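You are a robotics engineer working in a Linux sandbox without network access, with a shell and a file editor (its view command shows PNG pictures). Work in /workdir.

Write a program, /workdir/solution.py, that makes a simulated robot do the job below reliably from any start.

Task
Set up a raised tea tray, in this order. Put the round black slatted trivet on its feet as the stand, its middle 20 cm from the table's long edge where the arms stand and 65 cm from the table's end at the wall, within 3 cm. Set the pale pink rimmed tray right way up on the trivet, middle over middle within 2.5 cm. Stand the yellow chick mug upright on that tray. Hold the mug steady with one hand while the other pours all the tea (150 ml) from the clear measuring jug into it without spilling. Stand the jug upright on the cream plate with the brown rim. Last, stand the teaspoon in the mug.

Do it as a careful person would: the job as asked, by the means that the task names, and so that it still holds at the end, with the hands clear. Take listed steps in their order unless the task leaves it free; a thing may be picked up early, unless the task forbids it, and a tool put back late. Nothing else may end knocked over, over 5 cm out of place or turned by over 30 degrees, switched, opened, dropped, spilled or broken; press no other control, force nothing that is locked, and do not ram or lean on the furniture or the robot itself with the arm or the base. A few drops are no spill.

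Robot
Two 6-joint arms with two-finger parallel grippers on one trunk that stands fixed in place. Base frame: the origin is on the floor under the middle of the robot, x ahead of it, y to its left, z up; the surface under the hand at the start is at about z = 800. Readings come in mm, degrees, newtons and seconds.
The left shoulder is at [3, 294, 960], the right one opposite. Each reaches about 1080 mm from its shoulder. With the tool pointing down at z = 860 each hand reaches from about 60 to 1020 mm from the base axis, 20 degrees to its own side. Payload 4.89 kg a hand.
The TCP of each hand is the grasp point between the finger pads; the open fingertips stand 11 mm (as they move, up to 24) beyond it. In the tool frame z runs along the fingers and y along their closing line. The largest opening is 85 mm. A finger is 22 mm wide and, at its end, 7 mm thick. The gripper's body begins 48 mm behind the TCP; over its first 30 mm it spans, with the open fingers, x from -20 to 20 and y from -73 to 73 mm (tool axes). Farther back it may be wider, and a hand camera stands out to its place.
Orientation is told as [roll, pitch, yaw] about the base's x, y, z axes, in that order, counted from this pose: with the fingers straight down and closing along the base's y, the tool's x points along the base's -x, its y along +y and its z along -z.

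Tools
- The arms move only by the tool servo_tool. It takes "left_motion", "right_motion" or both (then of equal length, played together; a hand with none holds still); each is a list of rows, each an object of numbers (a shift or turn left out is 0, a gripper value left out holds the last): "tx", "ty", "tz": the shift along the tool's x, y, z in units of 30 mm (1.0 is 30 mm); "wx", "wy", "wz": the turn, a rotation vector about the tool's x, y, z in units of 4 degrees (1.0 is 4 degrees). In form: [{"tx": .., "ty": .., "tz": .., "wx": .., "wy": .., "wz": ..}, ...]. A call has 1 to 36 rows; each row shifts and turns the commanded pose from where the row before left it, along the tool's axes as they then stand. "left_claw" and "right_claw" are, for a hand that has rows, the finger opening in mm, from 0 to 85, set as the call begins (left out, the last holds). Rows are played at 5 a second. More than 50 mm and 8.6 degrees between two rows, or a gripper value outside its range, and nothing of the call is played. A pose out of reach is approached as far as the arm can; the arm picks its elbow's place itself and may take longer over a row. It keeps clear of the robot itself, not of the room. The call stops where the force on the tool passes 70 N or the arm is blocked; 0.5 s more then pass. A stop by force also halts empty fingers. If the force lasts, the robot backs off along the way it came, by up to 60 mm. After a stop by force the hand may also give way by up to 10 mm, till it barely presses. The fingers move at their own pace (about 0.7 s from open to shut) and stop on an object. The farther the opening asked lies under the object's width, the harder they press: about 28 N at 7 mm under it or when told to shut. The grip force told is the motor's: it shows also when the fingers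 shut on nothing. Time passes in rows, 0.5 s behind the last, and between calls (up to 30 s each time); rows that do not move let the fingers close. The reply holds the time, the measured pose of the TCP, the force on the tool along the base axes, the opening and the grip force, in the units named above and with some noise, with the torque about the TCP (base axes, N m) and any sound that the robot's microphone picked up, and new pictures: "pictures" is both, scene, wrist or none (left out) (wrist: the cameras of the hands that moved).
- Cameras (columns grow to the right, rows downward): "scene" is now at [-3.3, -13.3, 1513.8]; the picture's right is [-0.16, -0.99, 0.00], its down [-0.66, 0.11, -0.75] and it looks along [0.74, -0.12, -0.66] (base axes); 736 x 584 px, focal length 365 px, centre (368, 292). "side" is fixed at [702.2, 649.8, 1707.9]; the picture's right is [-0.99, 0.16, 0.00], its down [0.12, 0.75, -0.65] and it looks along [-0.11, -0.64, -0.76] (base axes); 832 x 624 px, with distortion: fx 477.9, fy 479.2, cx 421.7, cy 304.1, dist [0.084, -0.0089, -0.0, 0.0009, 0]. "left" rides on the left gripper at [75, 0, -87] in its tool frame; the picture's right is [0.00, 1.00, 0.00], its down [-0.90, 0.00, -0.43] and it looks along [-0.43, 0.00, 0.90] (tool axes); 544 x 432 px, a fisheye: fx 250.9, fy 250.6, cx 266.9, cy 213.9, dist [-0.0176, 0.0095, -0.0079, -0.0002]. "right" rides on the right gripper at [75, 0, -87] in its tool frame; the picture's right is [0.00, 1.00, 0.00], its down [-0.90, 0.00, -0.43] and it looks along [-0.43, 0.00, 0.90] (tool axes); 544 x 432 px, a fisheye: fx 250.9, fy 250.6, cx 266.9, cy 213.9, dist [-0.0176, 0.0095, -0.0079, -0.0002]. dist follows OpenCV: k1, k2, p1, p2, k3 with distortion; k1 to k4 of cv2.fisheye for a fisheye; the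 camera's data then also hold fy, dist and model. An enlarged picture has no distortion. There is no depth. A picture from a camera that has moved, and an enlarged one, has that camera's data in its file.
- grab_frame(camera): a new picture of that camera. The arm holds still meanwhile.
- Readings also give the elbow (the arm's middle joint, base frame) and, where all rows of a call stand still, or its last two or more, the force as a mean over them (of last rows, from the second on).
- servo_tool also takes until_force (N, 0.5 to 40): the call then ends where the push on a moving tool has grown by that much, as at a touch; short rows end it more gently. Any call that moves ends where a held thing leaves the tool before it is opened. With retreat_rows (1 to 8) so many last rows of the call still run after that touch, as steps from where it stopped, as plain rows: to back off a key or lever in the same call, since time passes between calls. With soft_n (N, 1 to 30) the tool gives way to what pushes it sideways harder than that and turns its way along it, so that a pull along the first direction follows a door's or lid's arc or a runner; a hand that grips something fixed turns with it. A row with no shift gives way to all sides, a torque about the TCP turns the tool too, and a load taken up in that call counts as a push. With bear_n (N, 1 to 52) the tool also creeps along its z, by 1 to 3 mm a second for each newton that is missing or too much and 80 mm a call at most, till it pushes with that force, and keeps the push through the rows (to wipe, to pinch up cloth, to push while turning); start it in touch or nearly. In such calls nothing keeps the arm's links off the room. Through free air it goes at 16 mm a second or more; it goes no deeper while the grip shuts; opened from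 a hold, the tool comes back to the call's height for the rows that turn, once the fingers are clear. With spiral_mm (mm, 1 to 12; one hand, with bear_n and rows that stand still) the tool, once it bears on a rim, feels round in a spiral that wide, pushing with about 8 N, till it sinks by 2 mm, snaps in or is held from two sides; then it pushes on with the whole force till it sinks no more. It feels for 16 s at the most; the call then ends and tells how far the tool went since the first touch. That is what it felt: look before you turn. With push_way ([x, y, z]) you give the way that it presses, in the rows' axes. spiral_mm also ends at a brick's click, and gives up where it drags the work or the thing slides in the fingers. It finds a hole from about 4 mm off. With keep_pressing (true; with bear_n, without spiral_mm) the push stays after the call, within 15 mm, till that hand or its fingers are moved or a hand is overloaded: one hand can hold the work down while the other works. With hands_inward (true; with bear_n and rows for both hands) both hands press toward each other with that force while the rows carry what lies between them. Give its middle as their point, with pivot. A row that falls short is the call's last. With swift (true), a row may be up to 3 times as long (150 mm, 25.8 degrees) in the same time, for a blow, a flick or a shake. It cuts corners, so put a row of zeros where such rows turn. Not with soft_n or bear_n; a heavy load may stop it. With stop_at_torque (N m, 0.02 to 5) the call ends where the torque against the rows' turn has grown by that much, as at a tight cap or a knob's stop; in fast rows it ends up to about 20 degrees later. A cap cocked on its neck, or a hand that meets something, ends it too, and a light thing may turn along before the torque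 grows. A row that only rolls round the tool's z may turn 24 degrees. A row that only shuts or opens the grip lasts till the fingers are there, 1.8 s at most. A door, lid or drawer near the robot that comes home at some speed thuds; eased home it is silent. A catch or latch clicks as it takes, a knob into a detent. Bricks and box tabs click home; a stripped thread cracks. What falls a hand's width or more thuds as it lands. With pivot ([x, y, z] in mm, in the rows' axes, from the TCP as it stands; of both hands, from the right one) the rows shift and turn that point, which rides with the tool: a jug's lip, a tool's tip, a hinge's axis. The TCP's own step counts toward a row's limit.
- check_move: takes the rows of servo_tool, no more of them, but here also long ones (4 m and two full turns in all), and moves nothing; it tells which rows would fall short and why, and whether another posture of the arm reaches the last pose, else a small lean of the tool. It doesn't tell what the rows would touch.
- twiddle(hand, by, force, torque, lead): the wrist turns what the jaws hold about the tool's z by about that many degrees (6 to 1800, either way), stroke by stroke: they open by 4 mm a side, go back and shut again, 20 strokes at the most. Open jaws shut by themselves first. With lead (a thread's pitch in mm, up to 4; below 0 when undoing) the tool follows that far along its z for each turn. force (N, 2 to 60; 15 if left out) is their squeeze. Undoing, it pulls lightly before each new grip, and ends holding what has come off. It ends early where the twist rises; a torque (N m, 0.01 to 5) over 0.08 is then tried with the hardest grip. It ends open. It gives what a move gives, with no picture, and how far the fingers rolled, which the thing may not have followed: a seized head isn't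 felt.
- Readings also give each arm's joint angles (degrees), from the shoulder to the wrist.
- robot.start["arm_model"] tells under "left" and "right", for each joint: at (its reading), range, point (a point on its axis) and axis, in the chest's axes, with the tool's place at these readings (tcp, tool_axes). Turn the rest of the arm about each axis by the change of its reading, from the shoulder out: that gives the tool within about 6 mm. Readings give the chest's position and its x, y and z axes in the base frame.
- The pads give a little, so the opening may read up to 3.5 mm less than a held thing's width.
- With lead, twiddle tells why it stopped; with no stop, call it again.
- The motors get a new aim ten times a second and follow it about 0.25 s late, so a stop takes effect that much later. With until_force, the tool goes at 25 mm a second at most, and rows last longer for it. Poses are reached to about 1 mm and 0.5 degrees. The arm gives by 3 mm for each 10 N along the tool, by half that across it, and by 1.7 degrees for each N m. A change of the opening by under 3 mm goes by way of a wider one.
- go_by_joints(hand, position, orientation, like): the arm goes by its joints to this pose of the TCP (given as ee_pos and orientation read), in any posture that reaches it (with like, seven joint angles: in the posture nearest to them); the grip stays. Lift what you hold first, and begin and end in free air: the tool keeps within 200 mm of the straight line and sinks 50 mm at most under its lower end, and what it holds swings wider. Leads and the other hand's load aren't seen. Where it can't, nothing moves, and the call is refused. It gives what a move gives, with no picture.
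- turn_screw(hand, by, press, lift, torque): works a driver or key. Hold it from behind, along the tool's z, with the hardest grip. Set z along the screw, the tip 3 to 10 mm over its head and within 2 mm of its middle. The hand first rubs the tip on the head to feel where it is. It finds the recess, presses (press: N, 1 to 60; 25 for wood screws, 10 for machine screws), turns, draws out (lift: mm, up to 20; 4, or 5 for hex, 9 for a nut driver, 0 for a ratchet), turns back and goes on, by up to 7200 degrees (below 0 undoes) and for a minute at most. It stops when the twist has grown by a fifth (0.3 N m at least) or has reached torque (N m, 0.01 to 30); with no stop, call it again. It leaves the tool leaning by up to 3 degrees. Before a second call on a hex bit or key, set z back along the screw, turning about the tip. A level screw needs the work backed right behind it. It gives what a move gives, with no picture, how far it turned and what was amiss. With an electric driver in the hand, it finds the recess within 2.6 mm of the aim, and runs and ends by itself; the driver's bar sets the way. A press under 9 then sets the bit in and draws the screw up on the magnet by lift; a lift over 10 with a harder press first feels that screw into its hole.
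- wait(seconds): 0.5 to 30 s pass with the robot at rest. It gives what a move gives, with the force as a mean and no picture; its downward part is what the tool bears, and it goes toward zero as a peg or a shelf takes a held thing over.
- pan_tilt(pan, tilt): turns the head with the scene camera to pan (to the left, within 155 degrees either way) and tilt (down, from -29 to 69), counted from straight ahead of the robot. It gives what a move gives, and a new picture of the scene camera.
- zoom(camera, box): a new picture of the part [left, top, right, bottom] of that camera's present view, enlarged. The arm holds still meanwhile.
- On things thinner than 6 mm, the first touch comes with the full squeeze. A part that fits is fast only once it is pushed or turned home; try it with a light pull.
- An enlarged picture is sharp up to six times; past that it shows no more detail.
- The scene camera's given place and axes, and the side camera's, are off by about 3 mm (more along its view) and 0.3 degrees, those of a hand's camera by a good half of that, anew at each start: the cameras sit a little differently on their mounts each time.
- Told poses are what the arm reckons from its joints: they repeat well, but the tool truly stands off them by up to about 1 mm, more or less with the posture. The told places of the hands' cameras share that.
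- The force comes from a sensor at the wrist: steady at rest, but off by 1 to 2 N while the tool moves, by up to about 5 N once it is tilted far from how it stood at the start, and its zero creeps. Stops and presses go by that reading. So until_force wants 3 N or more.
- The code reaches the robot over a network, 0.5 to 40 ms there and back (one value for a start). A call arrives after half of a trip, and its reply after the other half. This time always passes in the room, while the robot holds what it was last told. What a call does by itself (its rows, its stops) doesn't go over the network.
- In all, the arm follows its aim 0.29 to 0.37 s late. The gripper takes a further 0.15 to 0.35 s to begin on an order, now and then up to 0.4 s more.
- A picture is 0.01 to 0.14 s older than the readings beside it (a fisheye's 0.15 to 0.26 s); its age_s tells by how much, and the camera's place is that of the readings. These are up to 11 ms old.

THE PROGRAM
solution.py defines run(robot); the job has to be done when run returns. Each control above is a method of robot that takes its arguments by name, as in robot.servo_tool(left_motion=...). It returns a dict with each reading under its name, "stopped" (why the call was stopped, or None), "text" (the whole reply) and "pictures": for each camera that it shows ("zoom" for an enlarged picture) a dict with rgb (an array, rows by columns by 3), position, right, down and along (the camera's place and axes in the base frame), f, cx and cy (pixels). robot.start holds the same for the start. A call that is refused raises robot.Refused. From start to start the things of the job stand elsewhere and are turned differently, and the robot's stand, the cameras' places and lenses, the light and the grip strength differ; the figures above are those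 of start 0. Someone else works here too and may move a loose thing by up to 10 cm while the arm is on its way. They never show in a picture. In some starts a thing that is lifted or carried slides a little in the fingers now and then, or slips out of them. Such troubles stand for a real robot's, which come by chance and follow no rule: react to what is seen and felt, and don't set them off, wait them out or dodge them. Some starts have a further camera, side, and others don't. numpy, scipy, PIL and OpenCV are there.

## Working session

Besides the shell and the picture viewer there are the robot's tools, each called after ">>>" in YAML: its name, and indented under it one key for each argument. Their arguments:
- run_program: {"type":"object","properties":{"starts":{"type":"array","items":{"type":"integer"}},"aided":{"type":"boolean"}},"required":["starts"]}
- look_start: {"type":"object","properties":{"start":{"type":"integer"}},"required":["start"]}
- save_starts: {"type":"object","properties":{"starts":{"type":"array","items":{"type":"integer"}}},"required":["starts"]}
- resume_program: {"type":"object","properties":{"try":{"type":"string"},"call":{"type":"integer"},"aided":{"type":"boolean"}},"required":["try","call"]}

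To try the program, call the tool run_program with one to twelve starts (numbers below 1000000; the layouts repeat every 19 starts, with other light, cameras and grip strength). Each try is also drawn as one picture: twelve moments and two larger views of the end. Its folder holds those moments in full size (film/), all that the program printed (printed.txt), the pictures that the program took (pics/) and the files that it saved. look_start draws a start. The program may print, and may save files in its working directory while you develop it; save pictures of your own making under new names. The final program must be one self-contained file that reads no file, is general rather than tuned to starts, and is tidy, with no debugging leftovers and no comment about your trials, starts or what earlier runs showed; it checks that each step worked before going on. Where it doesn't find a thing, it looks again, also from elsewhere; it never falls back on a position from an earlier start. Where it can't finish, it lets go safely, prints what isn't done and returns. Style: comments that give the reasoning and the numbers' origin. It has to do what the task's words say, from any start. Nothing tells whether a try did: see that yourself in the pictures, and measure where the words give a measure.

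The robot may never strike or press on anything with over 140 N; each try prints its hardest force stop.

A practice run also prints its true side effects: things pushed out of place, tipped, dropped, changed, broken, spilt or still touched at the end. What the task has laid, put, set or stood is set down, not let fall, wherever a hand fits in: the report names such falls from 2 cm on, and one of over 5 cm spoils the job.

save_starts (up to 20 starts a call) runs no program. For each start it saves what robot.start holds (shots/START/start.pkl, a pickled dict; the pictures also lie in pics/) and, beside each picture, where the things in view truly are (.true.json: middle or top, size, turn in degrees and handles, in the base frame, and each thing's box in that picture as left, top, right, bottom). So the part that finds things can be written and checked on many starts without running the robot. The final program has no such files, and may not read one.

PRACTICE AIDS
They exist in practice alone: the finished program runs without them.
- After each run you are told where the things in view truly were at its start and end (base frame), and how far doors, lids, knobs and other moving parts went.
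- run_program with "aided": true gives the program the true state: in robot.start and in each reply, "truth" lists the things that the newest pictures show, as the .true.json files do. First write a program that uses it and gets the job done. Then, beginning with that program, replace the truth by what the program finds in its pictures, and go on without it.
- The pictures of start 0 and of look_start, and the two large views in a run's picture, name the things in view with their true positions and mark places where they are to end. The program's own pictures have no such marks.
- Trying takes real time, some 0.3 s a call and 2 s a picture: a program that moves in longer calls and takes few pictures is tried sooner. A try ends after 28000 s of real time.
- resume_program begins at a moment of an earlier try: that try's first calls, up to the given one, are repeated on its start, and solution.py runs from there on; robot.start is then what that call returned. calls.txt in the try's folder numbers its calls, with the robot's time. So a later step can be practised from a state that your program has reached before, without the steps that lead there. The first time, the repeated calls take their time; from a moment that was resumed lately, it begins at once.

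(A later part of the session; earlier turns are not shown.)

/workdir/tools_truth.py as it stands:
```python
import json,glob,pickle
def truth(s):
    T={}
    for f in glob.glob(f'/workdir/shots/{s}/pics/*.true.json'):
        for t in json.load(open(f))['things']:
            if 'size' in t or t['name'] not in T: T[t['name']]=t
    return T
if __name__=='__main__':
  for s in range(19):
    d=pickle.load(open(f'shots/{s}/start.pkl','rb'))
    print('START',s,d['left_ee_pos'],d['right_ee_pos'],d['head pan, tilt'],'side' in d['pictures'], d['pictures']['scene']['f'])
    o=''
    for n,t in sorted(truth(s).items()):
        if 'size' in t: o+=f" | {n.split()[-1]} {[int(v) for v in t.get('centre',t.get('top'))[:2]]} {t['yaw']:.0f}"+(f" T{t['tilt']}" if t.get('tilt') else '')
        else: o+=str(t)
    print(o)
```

View /workdir/view/m0.png

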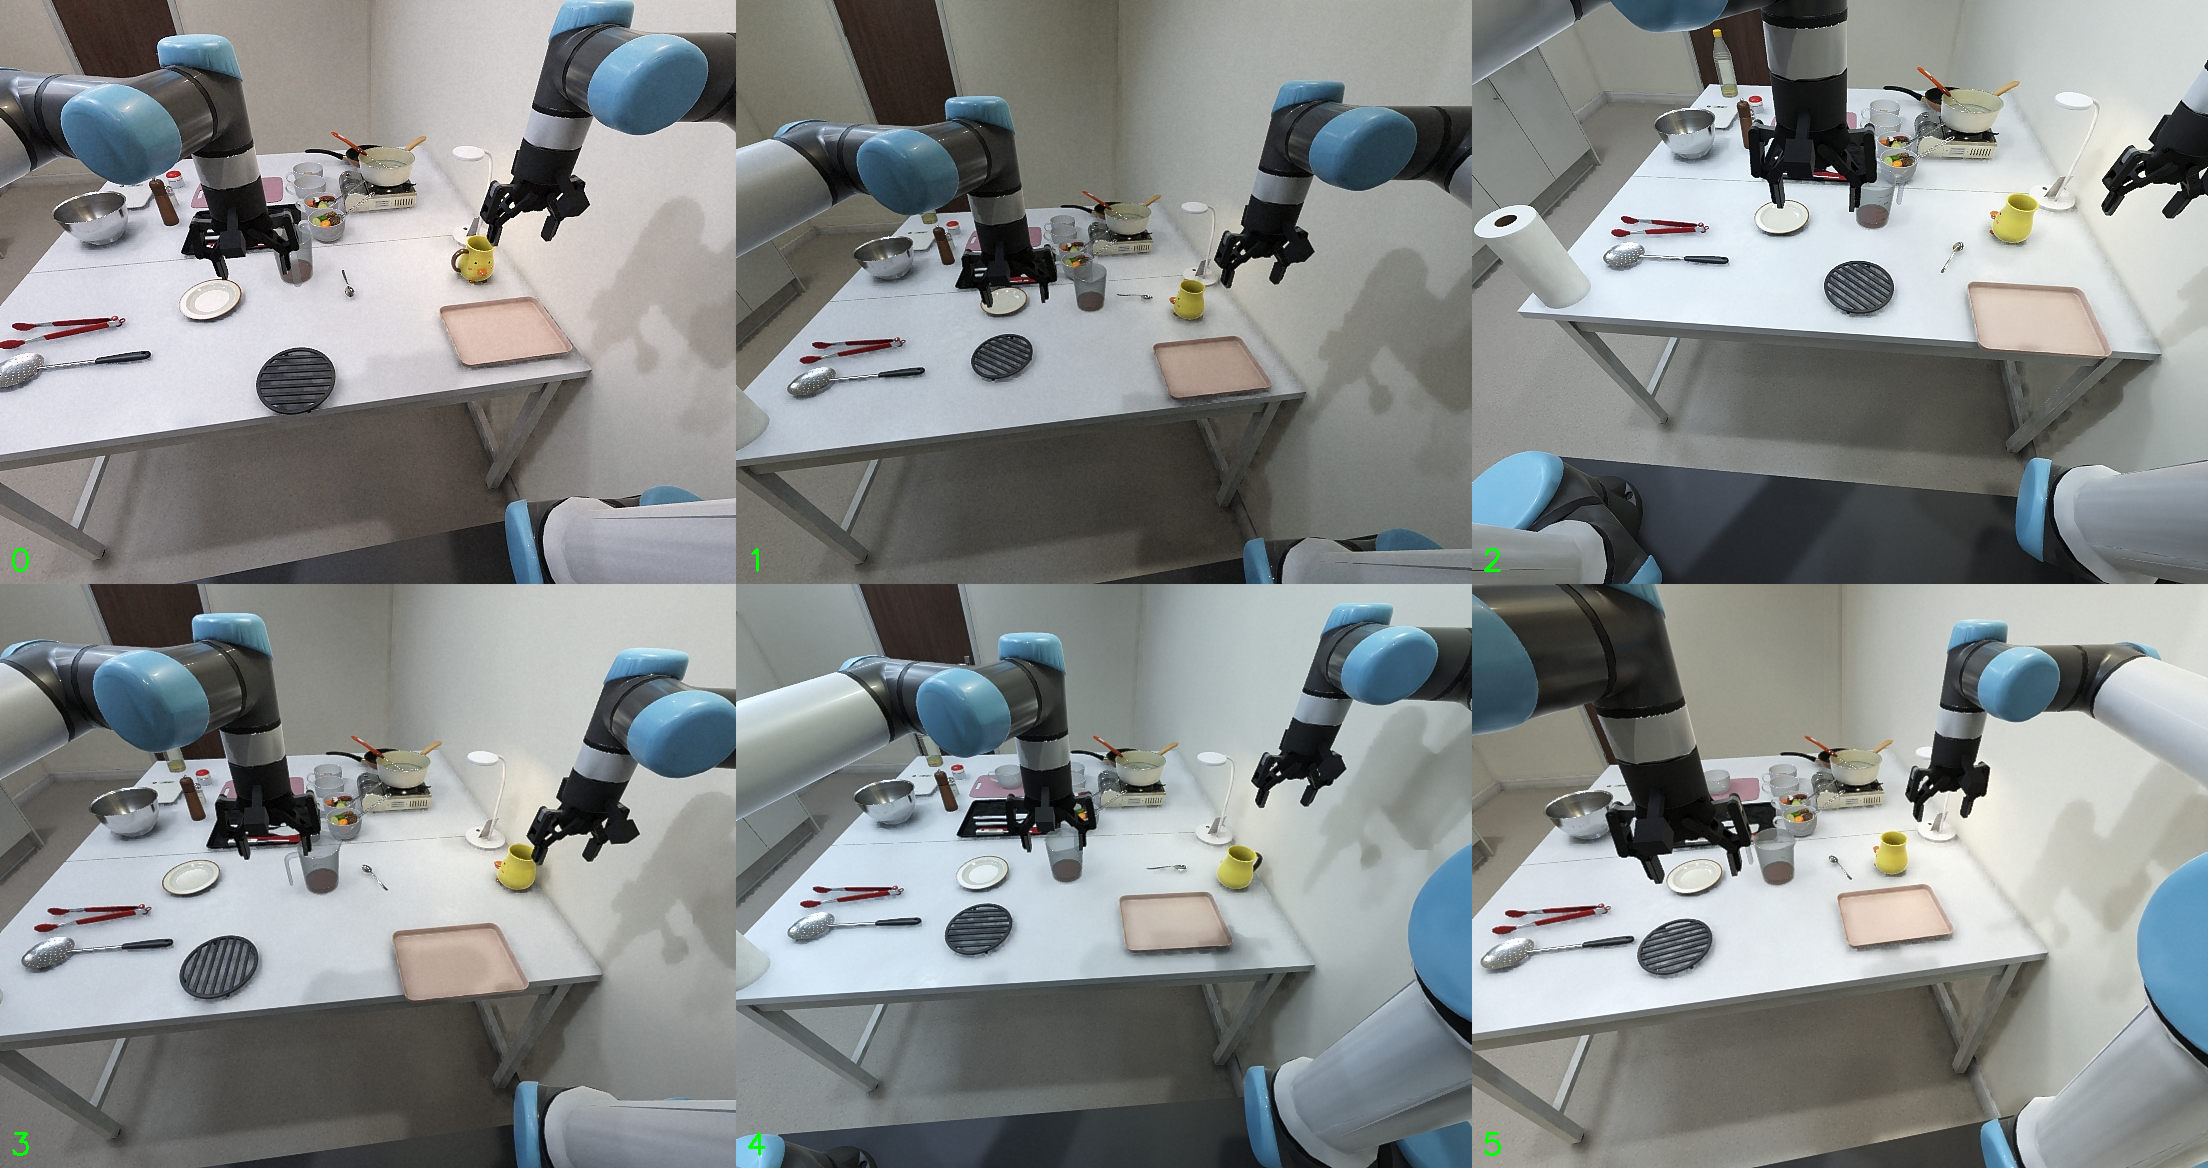

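View /workdir/view/m6.png

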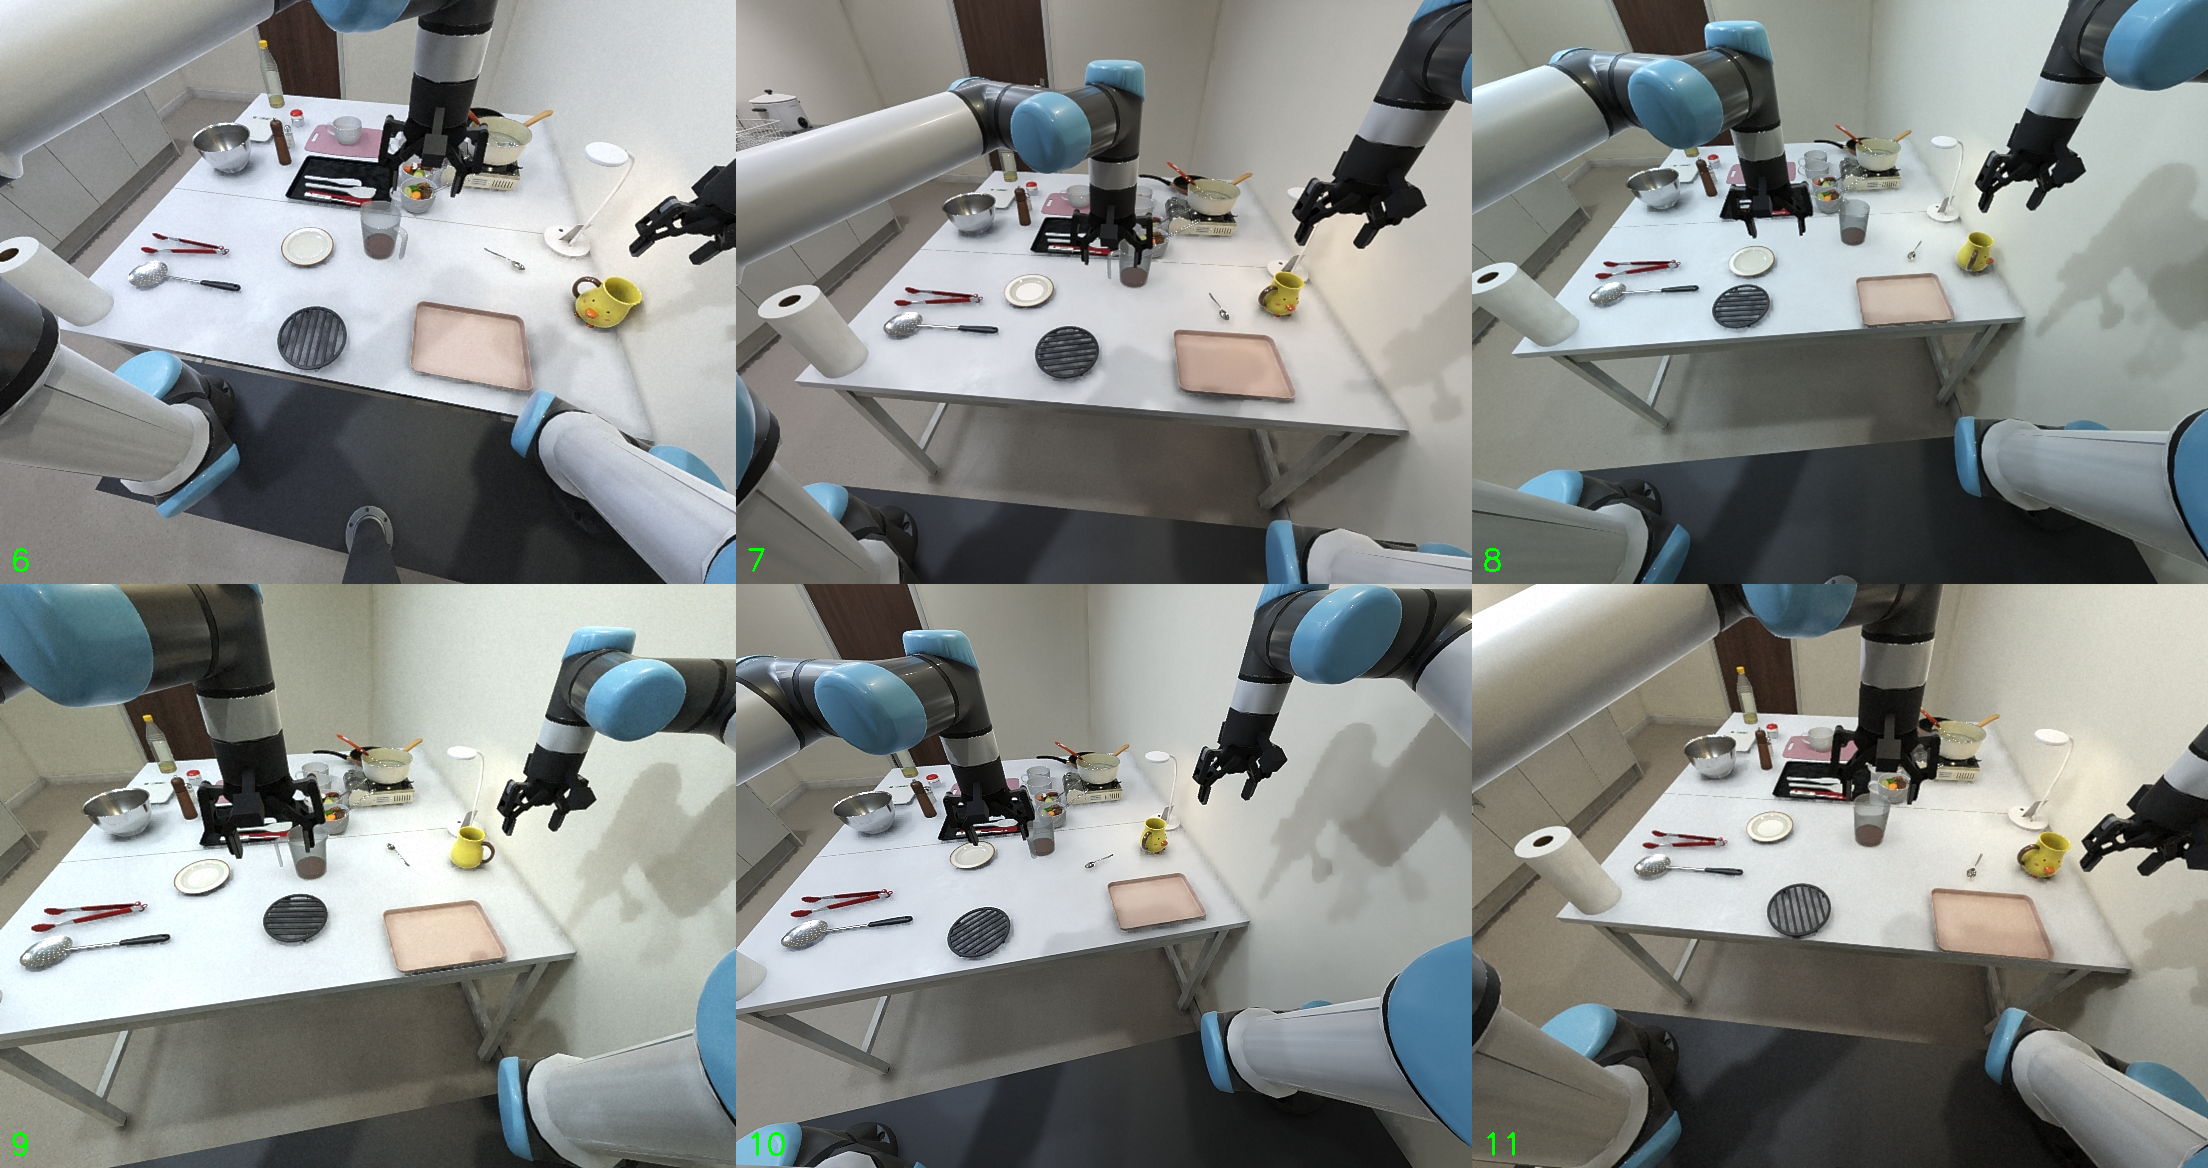

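View /workdir/view/m12.png

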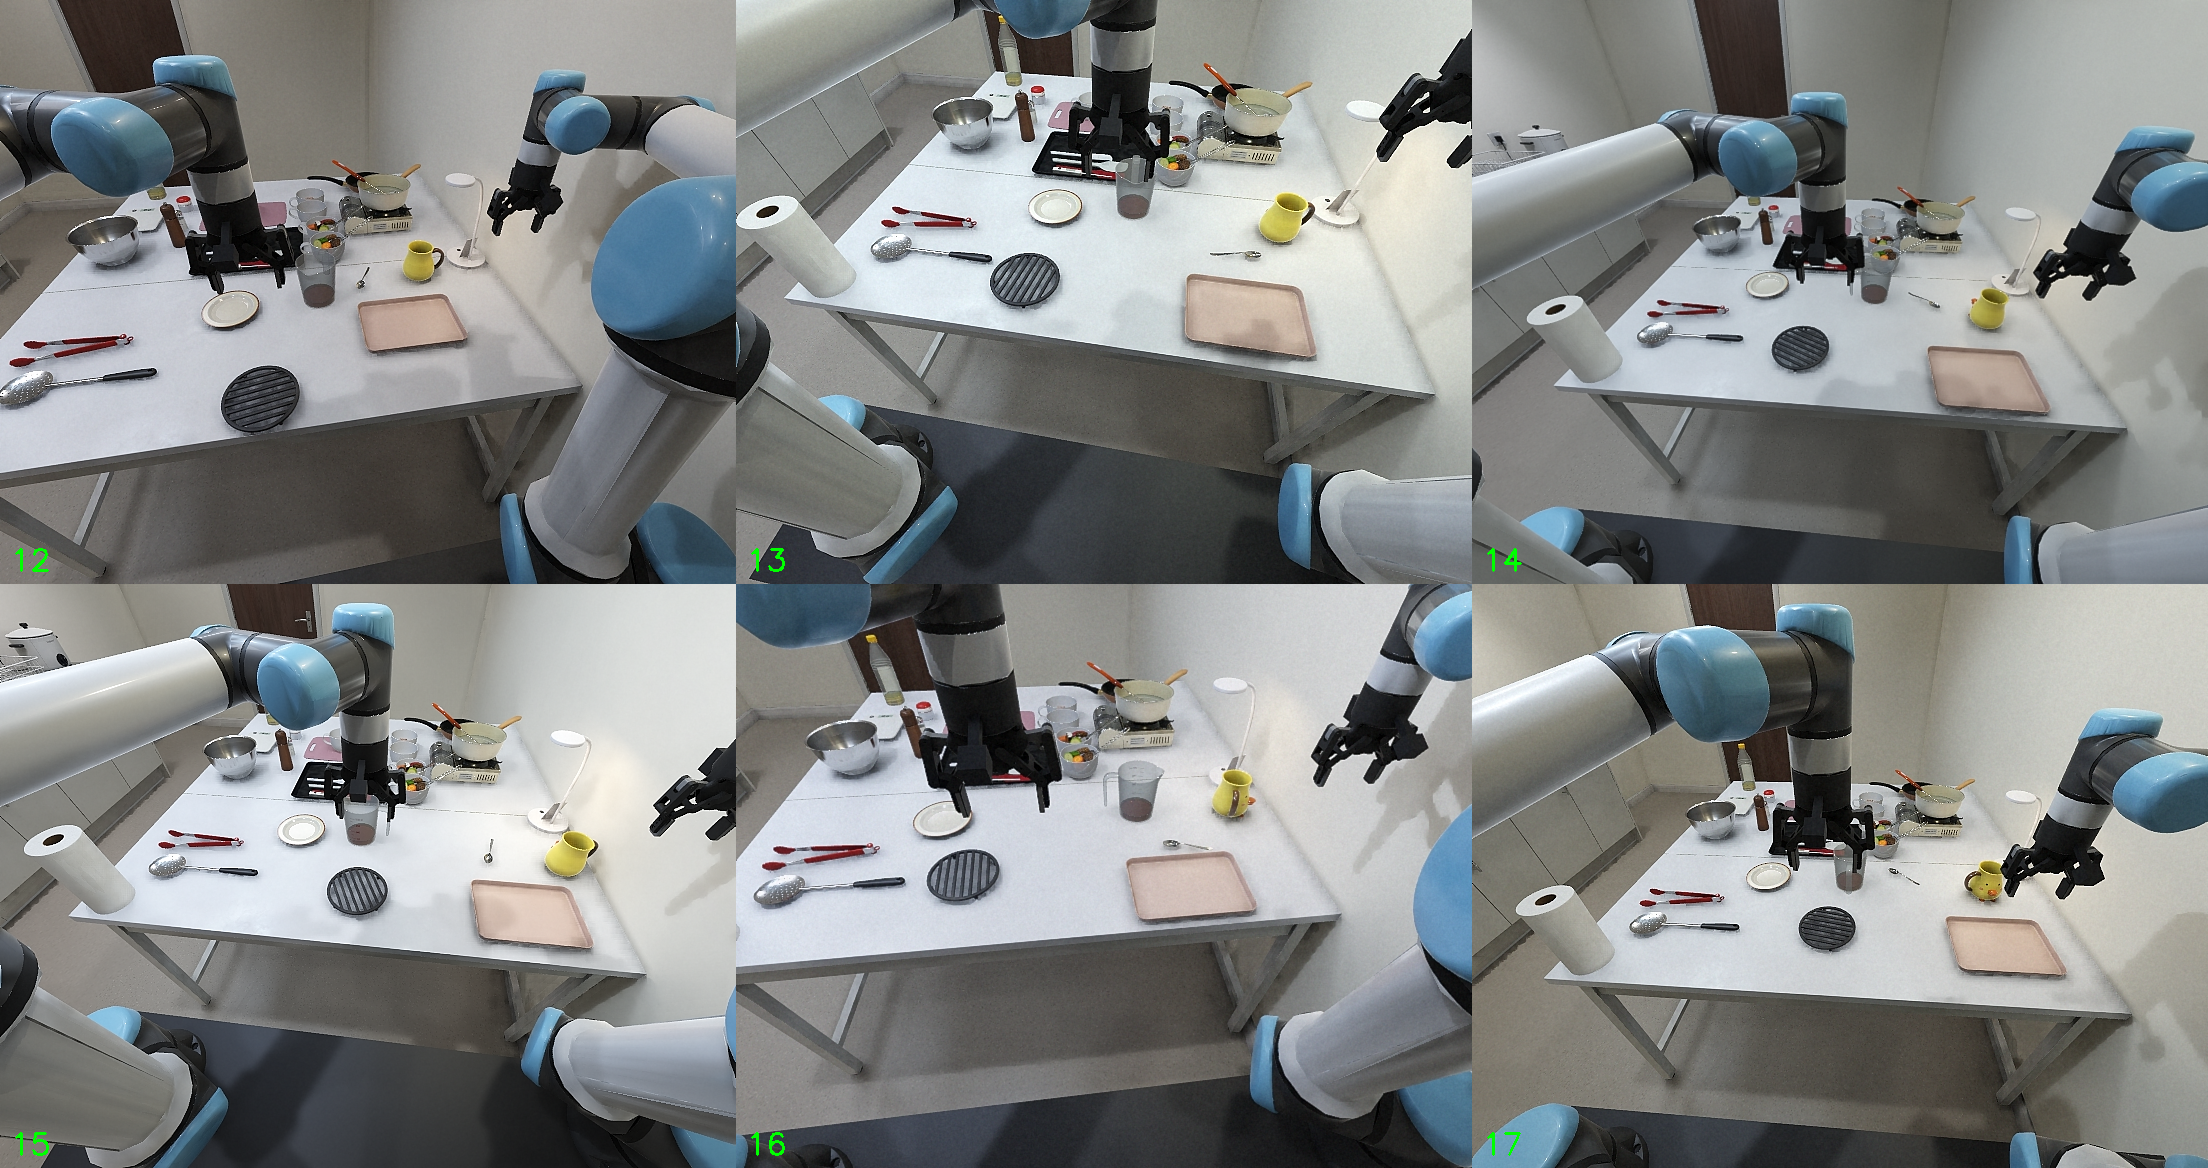

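```bash
cd /workdir; cat > solution.py <<'E'
import numpy as np, os, sys, time, pickle
from scipy.spatial.transform import Rotation as Rot
R0=np.diag([-1.,1,-1])
def pose(r,h):
    return np.array(r[h+'_ee_pos'],float), Rot.from_euler('xyz',r[h+'_orientation'],degrees=True).as_matrix()@R0
def rows_to(p,R,p1,R1,step=45,ang=8):
    rv=Rot.from_matrix(R.T@R1).as_rotvec(degrees=True)
    n=int(max(1,np.ceil(np.linalg.norm(p1-p)/step),np.ceil(np.linalg.norm(rv)/ang)))
    rows=[];Rc=R
    for i in range(n):
        t=Rc.T@(p1-p)/n/30; w=rv/n/4
        rows.append(dict(tx=t[0],ty=t[1],tz=t[2],wx=w[0],wy=w[1],wz=w[2]))
        Rc=Rc@Rot.from_rotvec(rv/n,degrees=True).as_matrix()
    return [{k:float(v) for k,v in r.items()} for r in rows]
def proj(c,P):
    d=np.array(P,float)-c['position']
    x,y,z=d@c['right'],d@c['down'],d@c['along']
    if c.get('model')=='fisheye':
        r=np.hypot(x,y);th=np.arctan2(r,z)
        return c['cx']+c['f']*th*x/r,c['cy']+c['f']*th*y/r
    return c['cx']+c['f']*x/z,c['cy']+c['f']*y/z
def run(robot):
    print(os.getcwd(), os.listdir('.'), os.path.exists('/workdir/tools_truth.py'))
    print([a for a in dir(robot) if not a.startswith('_')])
    r=robot.start
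    T={t['name']:t for t in r['truth']}
    print(r['truth'])
    side=r['pictures']['side']
    for n in ['trivet','small tray','chick mug','measuring jug','teaspoon','side plate']:
        u,v=proj(side,T[n]['centre'])
        z=robot.zoom(camera='side',box=[int(u-70),int(v-55),int(u+70),int(v+55)])
        print(n,{k:(v if k!='rgb' else v.shape) for k,v in z['pictures']['zoom'].items()})
    print(z['text'])
    def go(h,p1,R1=R0,**k):
        nonlocal r
        p,R=pose(r,h)
        r=robot.servo_tool(**{h+'_motion':rows_to(p,R,np.array(p1,float),R1)},**k)
        print(h,p1,r['clock'],r[h+'_ee_pos'],r[h+'_orientation'],r['stopped'])
    c=np.array(T['trivet']['centre'])
    go('left',c+[0,0,130],pictures='wrist'); print(r['text'])
    robot.zoom(camera='left',box=[150,80,400,300])
    c=np.array(T['small tray']['centre'])
    go('right',c+[0,0,170],pictures='wrist')
    go('left',[560,60,1100])
    c=np.array(T['measuring jug']['centre'])
    go('left',c+[0,0,200],pictures='wrist')
    robot.zoom(camera='left',box=[150,80,400,300])
    go('right',[600,-400,1050])
    c=np.array(T['chick mug']['centre'])
    go('right',c+[0,0,150],pictures='wrist')
    robot.zoom(camera='right',box=[150,80,400,300])
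    go('left',[500,400,1200])
    c=np.array(T['teaspoon']['centre'])
    go('right',c+[0,-50,250])
    go('right',c+[0,-20,100],pictures='wrist')
    robot.zoom(camera='right',box=[150,80,400,300])
    go('right',[700,-200,1150])
    go('right',[400,-450,1200])
    s=robot.grab_frame(camera='scene')['pictures']['scene']
    for n in ['trivet','small tray','chick mug','measuring jug','teaspoon','side plate']:
        u,v=proj(s,T[n]['centre'])
        z=robot.zoom(camera='scene',box=[int(u-60),int(v-48),int(u+60),int(v+48)])
        print(n,{k:(v if k!='rgb' else v.shape) for k,v in z['pictures']['zoom'].items()})
E
```

```text
(no output)
```

>>> run_program:
  starts: [0]
  aided: true

```text
start 0: the program ran to its end; ended at 25 s after 28 calls; force stops 0; side effects: none; picture: runs/002_start0/film.png
truly, at the start (base frame, mm): trivet middle [508.0, 70.0, 809.0], turned -96.0 degrees; back table top [740.0, 134.0, 800.0], turned 90.0 degrees; small tray middle [579.0, -463.0, 810.0], turned 90.0 degrees; chick mug middle [819.0, -469.0, 857.0], turned 176.0 degrees; measuring jug middle [893.0, 63.0, 872.0], turned -176.0 degrees; side plate middle [822.0, 307.0, 809.0], turned 27.0 degrees; teaspoon middle [838.0, -85.0, 807.0], turned -176.0 degrees
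truly, at the end (base frame, mm): trivet middle [508.0, 70.0, 809.0], turned -96.0 degrees; back table top [740.0, 134.0, 800.0], turned 90.0 degrees; small tray middle [579.0, -463.0, 810.0], turned 90.0 degrees; chick mug middle [819.0, -469.0, 857.0], turned 176.0 degrees; measuring jug middle [893.0, 63.0, 872.0], turned -176.0 degrees; side plate middle [822.0, 307.0, 809.0], turned 27.0 degrees; teaspoon middle [838.0, -85.0, 807.0], turned -176.0 degrees
truly, parts that move: lamp head turns from -30 (shut) to 50 (open) degrees: -0.4 at the start, -0.4 to -0.4 on the way, -0.4 at the end; lamp button slides from 0 (shut) to 2 (open) mm: -0 at the start, -0 to -0 on the way, -0 at the end
[200.0, -150.0]
chest position: [-0.0, 0.1, 959.9]
chest axes: [[1.0, 0.0, 0.0], [0.0, 1.0, 0.0], [0.0, 0.0, 1.0]]
head pan, tilt: [-9.2, 41.7]
right [ 579. -463.  980.] 4.4 [578.9, -463.3, 979.9] [0.1, 0.1, 0.0] None
left [560, 60, 1100] 5.9 [560.1, 59.6, 1099.8] [0.0, 0.0, 0.0] None
left [ 893.   63. 1072.] 8.2 [825.4, 62.5, 1077.2] [0.0, -0.1, -0.1] None
right [600, -400, 1050] 9.6 [600.0, -400.0, 1049.6] [-0.1, -0.1, 0.0] None
right [ 819. -469. 1007.] 11.5 [818.6, -468.3, 1006.7] [0.0, 0.2, 0.0] None
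left [500, 400, 1200] 14.6 [500.0, 400.3, 1199.2] [-0.1, -0.1, 0.0] None
right [ 838. -135. 1057.] 17.8 [839.2, -136.6, 1057.8] [0.0, 0.0, 0.0] None
right [ 838. -105.  907.] 20.2 [837.5, -103.4, 907.7] [0.0, 0.0, 0.0] None
right [700, -200, 1150] 22.4 [700.6, -200.6, 1149.7] [0.1, -0.2, 0.0] None
right [400, -450, 1200] 24.9 [399.7, -449.9, 1201.0] [0.1, 0.0, 0.0] None
trivet {'position': array([  -3.4,  -13.3, 1513.8]), 'right': array([-0.1593, -0.9872,  0.    ]), 'down': array([-0.6564,  0.1059, -0.747 ]), 'along': array([ 0.7375, -0.119 , -0.6648]), 'f': 2218.0, 'cx': 806.0, 'cy': -237.2, 'age_s': 0.021, 'rgb': (584, 736, 3)}
small tray {'position': array([  -3.3,  -13.2, 1513.8]), 'right': array([-1.592e-01, -9.872e-01,  1.000e-04]), 'down': array([-0.6564,  0.1058, -0.747 ]), 'along': array([ 0.7374, -0.119 , -0.6649]), 'f': 2218.0, 'cx': -447.2, 'cy': 73.0, 'age_s': 0.037, 'rgb': (584, 736, 3)}
chick mug {'position': array([  -3.2,  -13.3, 1513.8]), 'right': array([-0.1592, -0.9872,  0.    ]), 'down': array([-0.6565,  0.1059, -0.7469]), 'along': array([ 0.7374, -0.1189, -0.6649]), 'f': 2218.0, 'cx': -270.8, 'cy': 492.8, 'age_s': 0.031, 'rgb': (584, 736, 3)}
measuring jug {'position': array([  -3.2,  -13.3, 1513.8]), 'right': array([-0.1592, -0.9872,  0.    ]), 'down': array([-0.6565,  0.1059, -0.7469]), 'along': array([ 0.7374, -0.1189, -0.6649]), 'f': 2218.0, 'cx': 818.2, 'cy': 504.9, 'age_s': 0.038, 'rgb': (584, 736, 3)}
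teaspoon {'position': array([  -3.2,  -13.4, 1513.8]), 'right': array([-0.1592, -0.9872,  0.    ]), 'down': array([-0.6564,  0.1059, -0.7469]), 'along': array([ 0.7374, -0.1189, -0.6649]), 'f': 2218.0, 'cx': 501.8, 'cy': 358.9, 'age_s': 0.031, 'rgb': (584, 736, 3)}
side plate {'position': array([  -3.3,  -13.4, 1513.8]), 'right': array([-0.1592, -0.9872,  0.    ]), 'down': array([-0.6564,  0.1059, -0.7469]), 'along': array([ 0.7374, -0.1189, -0.6649]), 'f': 2218.0, 'cx': 1329.2, 'cy': 255.5, 'age_s': 0.025, 'rgb': (584, 736, 3)}
```

```bash
cd /workdir; ls runs/002_start0 runs/002_start0/*/ | head -120; head -c 2500 runs/002_start0/printed.txt; cat runs/002_start0/calls.txt | cut -c1-200
```

```text
runs/002_start0:
calls.txt
film
film.png
pics
printed.txt
solution.py

runs/002_start0/film/:
00_0s.png
01_6s.png
02_6s.png
03_11s.png
04_11s.png
05_18s.png
06_18s.png
07_25s.png
08_25s.png
09_25s.png
10_25s.png
11_25s.png

runs/002_start0/pics/:
000_left.json
000_left.png
000_right.json
000_right.png
000_scene.json
000_scene.png
000_side.json
000_side.png
001_zoom.json
001_zoom.png
002_zoom.json
002_zoom.png
003_zoom.json
003_zoom.png
004_zoom.json
004_zoom.png
005_zoom.json
005_zoom.png
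006_zoom.json
006_zoom.png
007_left.json
007_left.png
008_zoom.json
008_zoom.png
009_right.json
009_right.png
012_left.json
012_left.png
013_zoom.json
013_zoom.png
015_right.json
015_right.png
017_zoom.json
017_zoom.png
021_right.json
021_right.png
022_zoom.json
022_zoom.png
026_scene.json
026_scene.png
027_zoom.json
027_zoom.png
028_zoom.json
028_zoom.png
029_zoom.json
029_zoom.png
030_zoom.json
030_zoom.png
031_zoom.json
031_zoom.png
032_zoom.json
032_zoom.png
/workdir/runs/002_start0 ['.link', 'solution.py', 'printed.txt', 'pics'] True
['Refused', 'start']
[{'name': 'trivet', 'centre': [508.0, 70.0, 809.0], 'size': [180.0, 180.0, 18.0], 'yaw': -96.0, 'tilt': 0, 'foot_top_z': [800.0, 818.0]}, {'name': 'back table', 'top': [740.0, 134.0, 800.0], 'size': [1492.0, 589.0], 'yaw': 90.0}, {'name': 'small tray', 'centre': [579.0, -463.0, 810.0], 'size': [290.0, 205.0, 20.0], 'yaw': 90.0, 'tilt': 0, 'foot_top_z': [800.0, 820.0]}, {'name': 'chick mug', 'centre': [819.0, -469.0, 857.0], 'size': [129.0, 139.0, 114.0], 'yaw': 176.0, 'tilt': 0, 'foot_top_z': [800.0, 914.0], 'handles': [[816.0, -406.0, 865.0]]}, {'name': 'measuring jug', 'centre': [893.0, 63.0, 872.0], 'size': [173.0, 120.0, 145.0], 'yaw': -176.0, 'tilt': 0, 'foot_top_z': [800.0, 945.0], 'handles': [[813.0, 57.0, 880.0]]}, {'name': 'side plate', 'centre': [822.0, 307.0, 809.0], 'size': [170.0, 170.0, 18.0], 'yaw': 27.0, 'tilt': 0, 'foot_top_z': [800.0, 818.0]}, {'name': 'teaspoon', 'centre': [838.0, -85.0, 807.0], 'size': [140.0, 29.0, 14.0], 'yaw': -176.0, 'tilt': 0, 'foot_top_z': [800.0, 814.0], 'handles': [[857.0, -84.0, 807.0]]}]
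trivet {'position': array([ 702.2,  649.8, 1707.9]), 'right': array([-0.9865,  0.1639,  0.    ]), 'down': array([ 0.1245,  0.749 , -0.6507]), 'along': array([-0.1067, -0.6419, -0.7593]), 'f': 2743.9, 'cx': 174.7, 'cy': -5.1, 'age_s': 0.022, 'rgb': (627, 832, 3)}
small tray {'position': array([ 702.2,  649.8, 1707.9]), 'right': array([-0.9865,  0.1639,  0.    ]), 'down': array([ 0.1245,  0.749 , -0.6507]), 'along': array([-0.1067, -0.6419, -0.7593]), 'f': 2757.9, 'cx': 534.9, 'cy': 828.5, 'age_s': 0.049, 'rgb': (627, 832, 3)}
chick mug {'position': array([ 702.2,  649.8, 1707.9]), 'right': array([-0.9865,  0.1639,  0.    ]), 'down': array([ 0.1245,  0.749 , -0.6507]), 'along': array([-0.1067, -0.6419, -0.7593]), 'f': 2751.9, 'cx': 1018.7, 'cy': 860.5, 'age_s': 0.042, 'rgb': (627, 832, 3)}
measuring jug {'position': array([ 702.2,  649.8, 1707.9]), 'right': array([-0.9865,  0.1639,  0.    ]), 'down': array([ 0.1245,  0.749 , -0.6507]), 'along': array([-0.1067, -0.6419, -0.7593]), 'f': 2747.9, 'cx': 1198.4, 'cy': -33.4, 'age_s': 0.026, 'rgb': (627, 832, 3)}
teaspoon {'position': array([ 702.2,  649.8, 1707.9]), 'right': array([-0.9865,  0.1639,  0.    ]), 'down': array([ 0.1245,  0.749 , -0.6507]), 'along': array([-0.1067, -0.6419, -0.7593]), 'f': 2738.0, 'cx': 1022.0, 'cy': 188.9, 'age_s': 0.02, 'rgb': (627, 832, 3)}
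side plate {'p1 0.1 s zoom
2 0.1 s zoom
3 0.2 s zoom
4 0.2 s zoom
5 0.3 s zoom
6 0.4 s zoom
7 2.3 s servo_tool
8 2.3 s zoom
9 4.4 s servo_tool
10 5.9 s servo_tool
11 8.2 s servo_tool
12 8.3 s zoom
13 9.6 s servo_tool
14 11.5 s servo_tool
15 11.5 s zoom
16 14.6 s servo_tool
17 17.8 s servo_tool
18 20.2 s servo_tool
19 20.3 s zoom
20 22.4 s servo_tool
21 24.9 s servo_tool
22 24.9 s grab_frame
23 24.9 s zoom
24 25.0 s zoom
25 25.1 s zoom
26 25.1 s zoom
27 25.2 s zoom
28 25.2 s zoom
```

```bash
cd /workdir; cat > mont.py <<'E'
import sys,cv2,numpy as np
def mont(files,out,cols=3,w=640,label=True):
    ims=[]
    for f in files:
        im=cv2.imread(f) if isinstance(f,str) else f
        h=int(w*0.79)
        s=min(w/im.shape[1],h/im.shape[0])
        im=cv2.resize(im,None,fx=s,fy=s,interpolation=cv2.INTER_AREA if s<1 else cv2.INTER_CUBIC)
        c=np.zeros((h,w,3),np.uint8); c[:min(h,im.shape[0]),:min(w,im.shape[1])]=im[:h,:w]
        if label and isinstance(f,str): cv2.putText(c,f.split('/')[-1][:-4],(4,h-6),0,0.5,(0,255,0),1)
        ims.append(c)
    while len(ims)%cols: ims.append(np.zeros_like(ims[0]))
    cv2.imwrite(out,np.vstack([np.hstack(ims[i:i+cols]) for i in range(0,len(ims),cols)]))
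if __name__=='__main__':
    mont(sys.argv[4:],sys.argv[1],int(sys.argv[2]),int(sys.argv[3]))
E
P=runs/002_start0/pics; python3 mont.py view/a.png 3 640 $P/00[1-6]_zoom.png; python3 mont.py view/b.png 3 640 $P/02[789]_zoom.png $P/03*_zoom.png;  python3 mont.py view/c.png 3 600 $P/007*.png $P/008*.png $P/009*.png $P/01*.png $P/02[12]*.png; grep -A22 '^left \[508' runs/002_start0/printed.txt
```

```text
left [508.  70. 939.] 2.3 [508.2, 70.1, 938.9] [0.1, 0.1, 0.0] None
clock: 2.3
left_ee_pos: [508.2, 70.1, 938.9]
left_orientation: [0.1, 0.1, 0.0]
left_force: [0.2, -0.1, 0.9]
left_torque: [0.0, 0.02, 0.02]
left_finger_gap: 85.1
left_gripper_force: 0.0
left_joint angles: [24.4, 15.0, 0.0, 103.9, 118.7, 90.0, 24.3]
left_elbow: [156.9, 368.0, 1371.0]
right_ee_pos: [447.8, -337.1, 1196.3]
right_orientation: [0.0, 0.0, 0.0]
right_force: [-0.2, -0.8, -0.2]
right_torque: [0.1, -0.04, -0.02]
right_finger_gap: 85.1
right_gripper_force: 0.1
right_joint angles: [-7.7, -15.4, 0.0, 95.3, 80.0, 90.0, -7.7]
right_elbow: [-50.9, -398.0, 1369.9]
left joints allow a turn about the tool's z of: [200.0, -150.0]
chest position: [-0.0, 0.1, 959.9]
chest axes: [[1.0, 0.0, 0.0], [0.0, 1.0, 0.0], [0.0, 0.0, 1.0]]
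head pan, tilt: [-9.2, 41.7]
right [ 579. -463.  980.] 4.4 [578.9, -463.3, 979.9] [0.1, 0.1, 0.0] None
```

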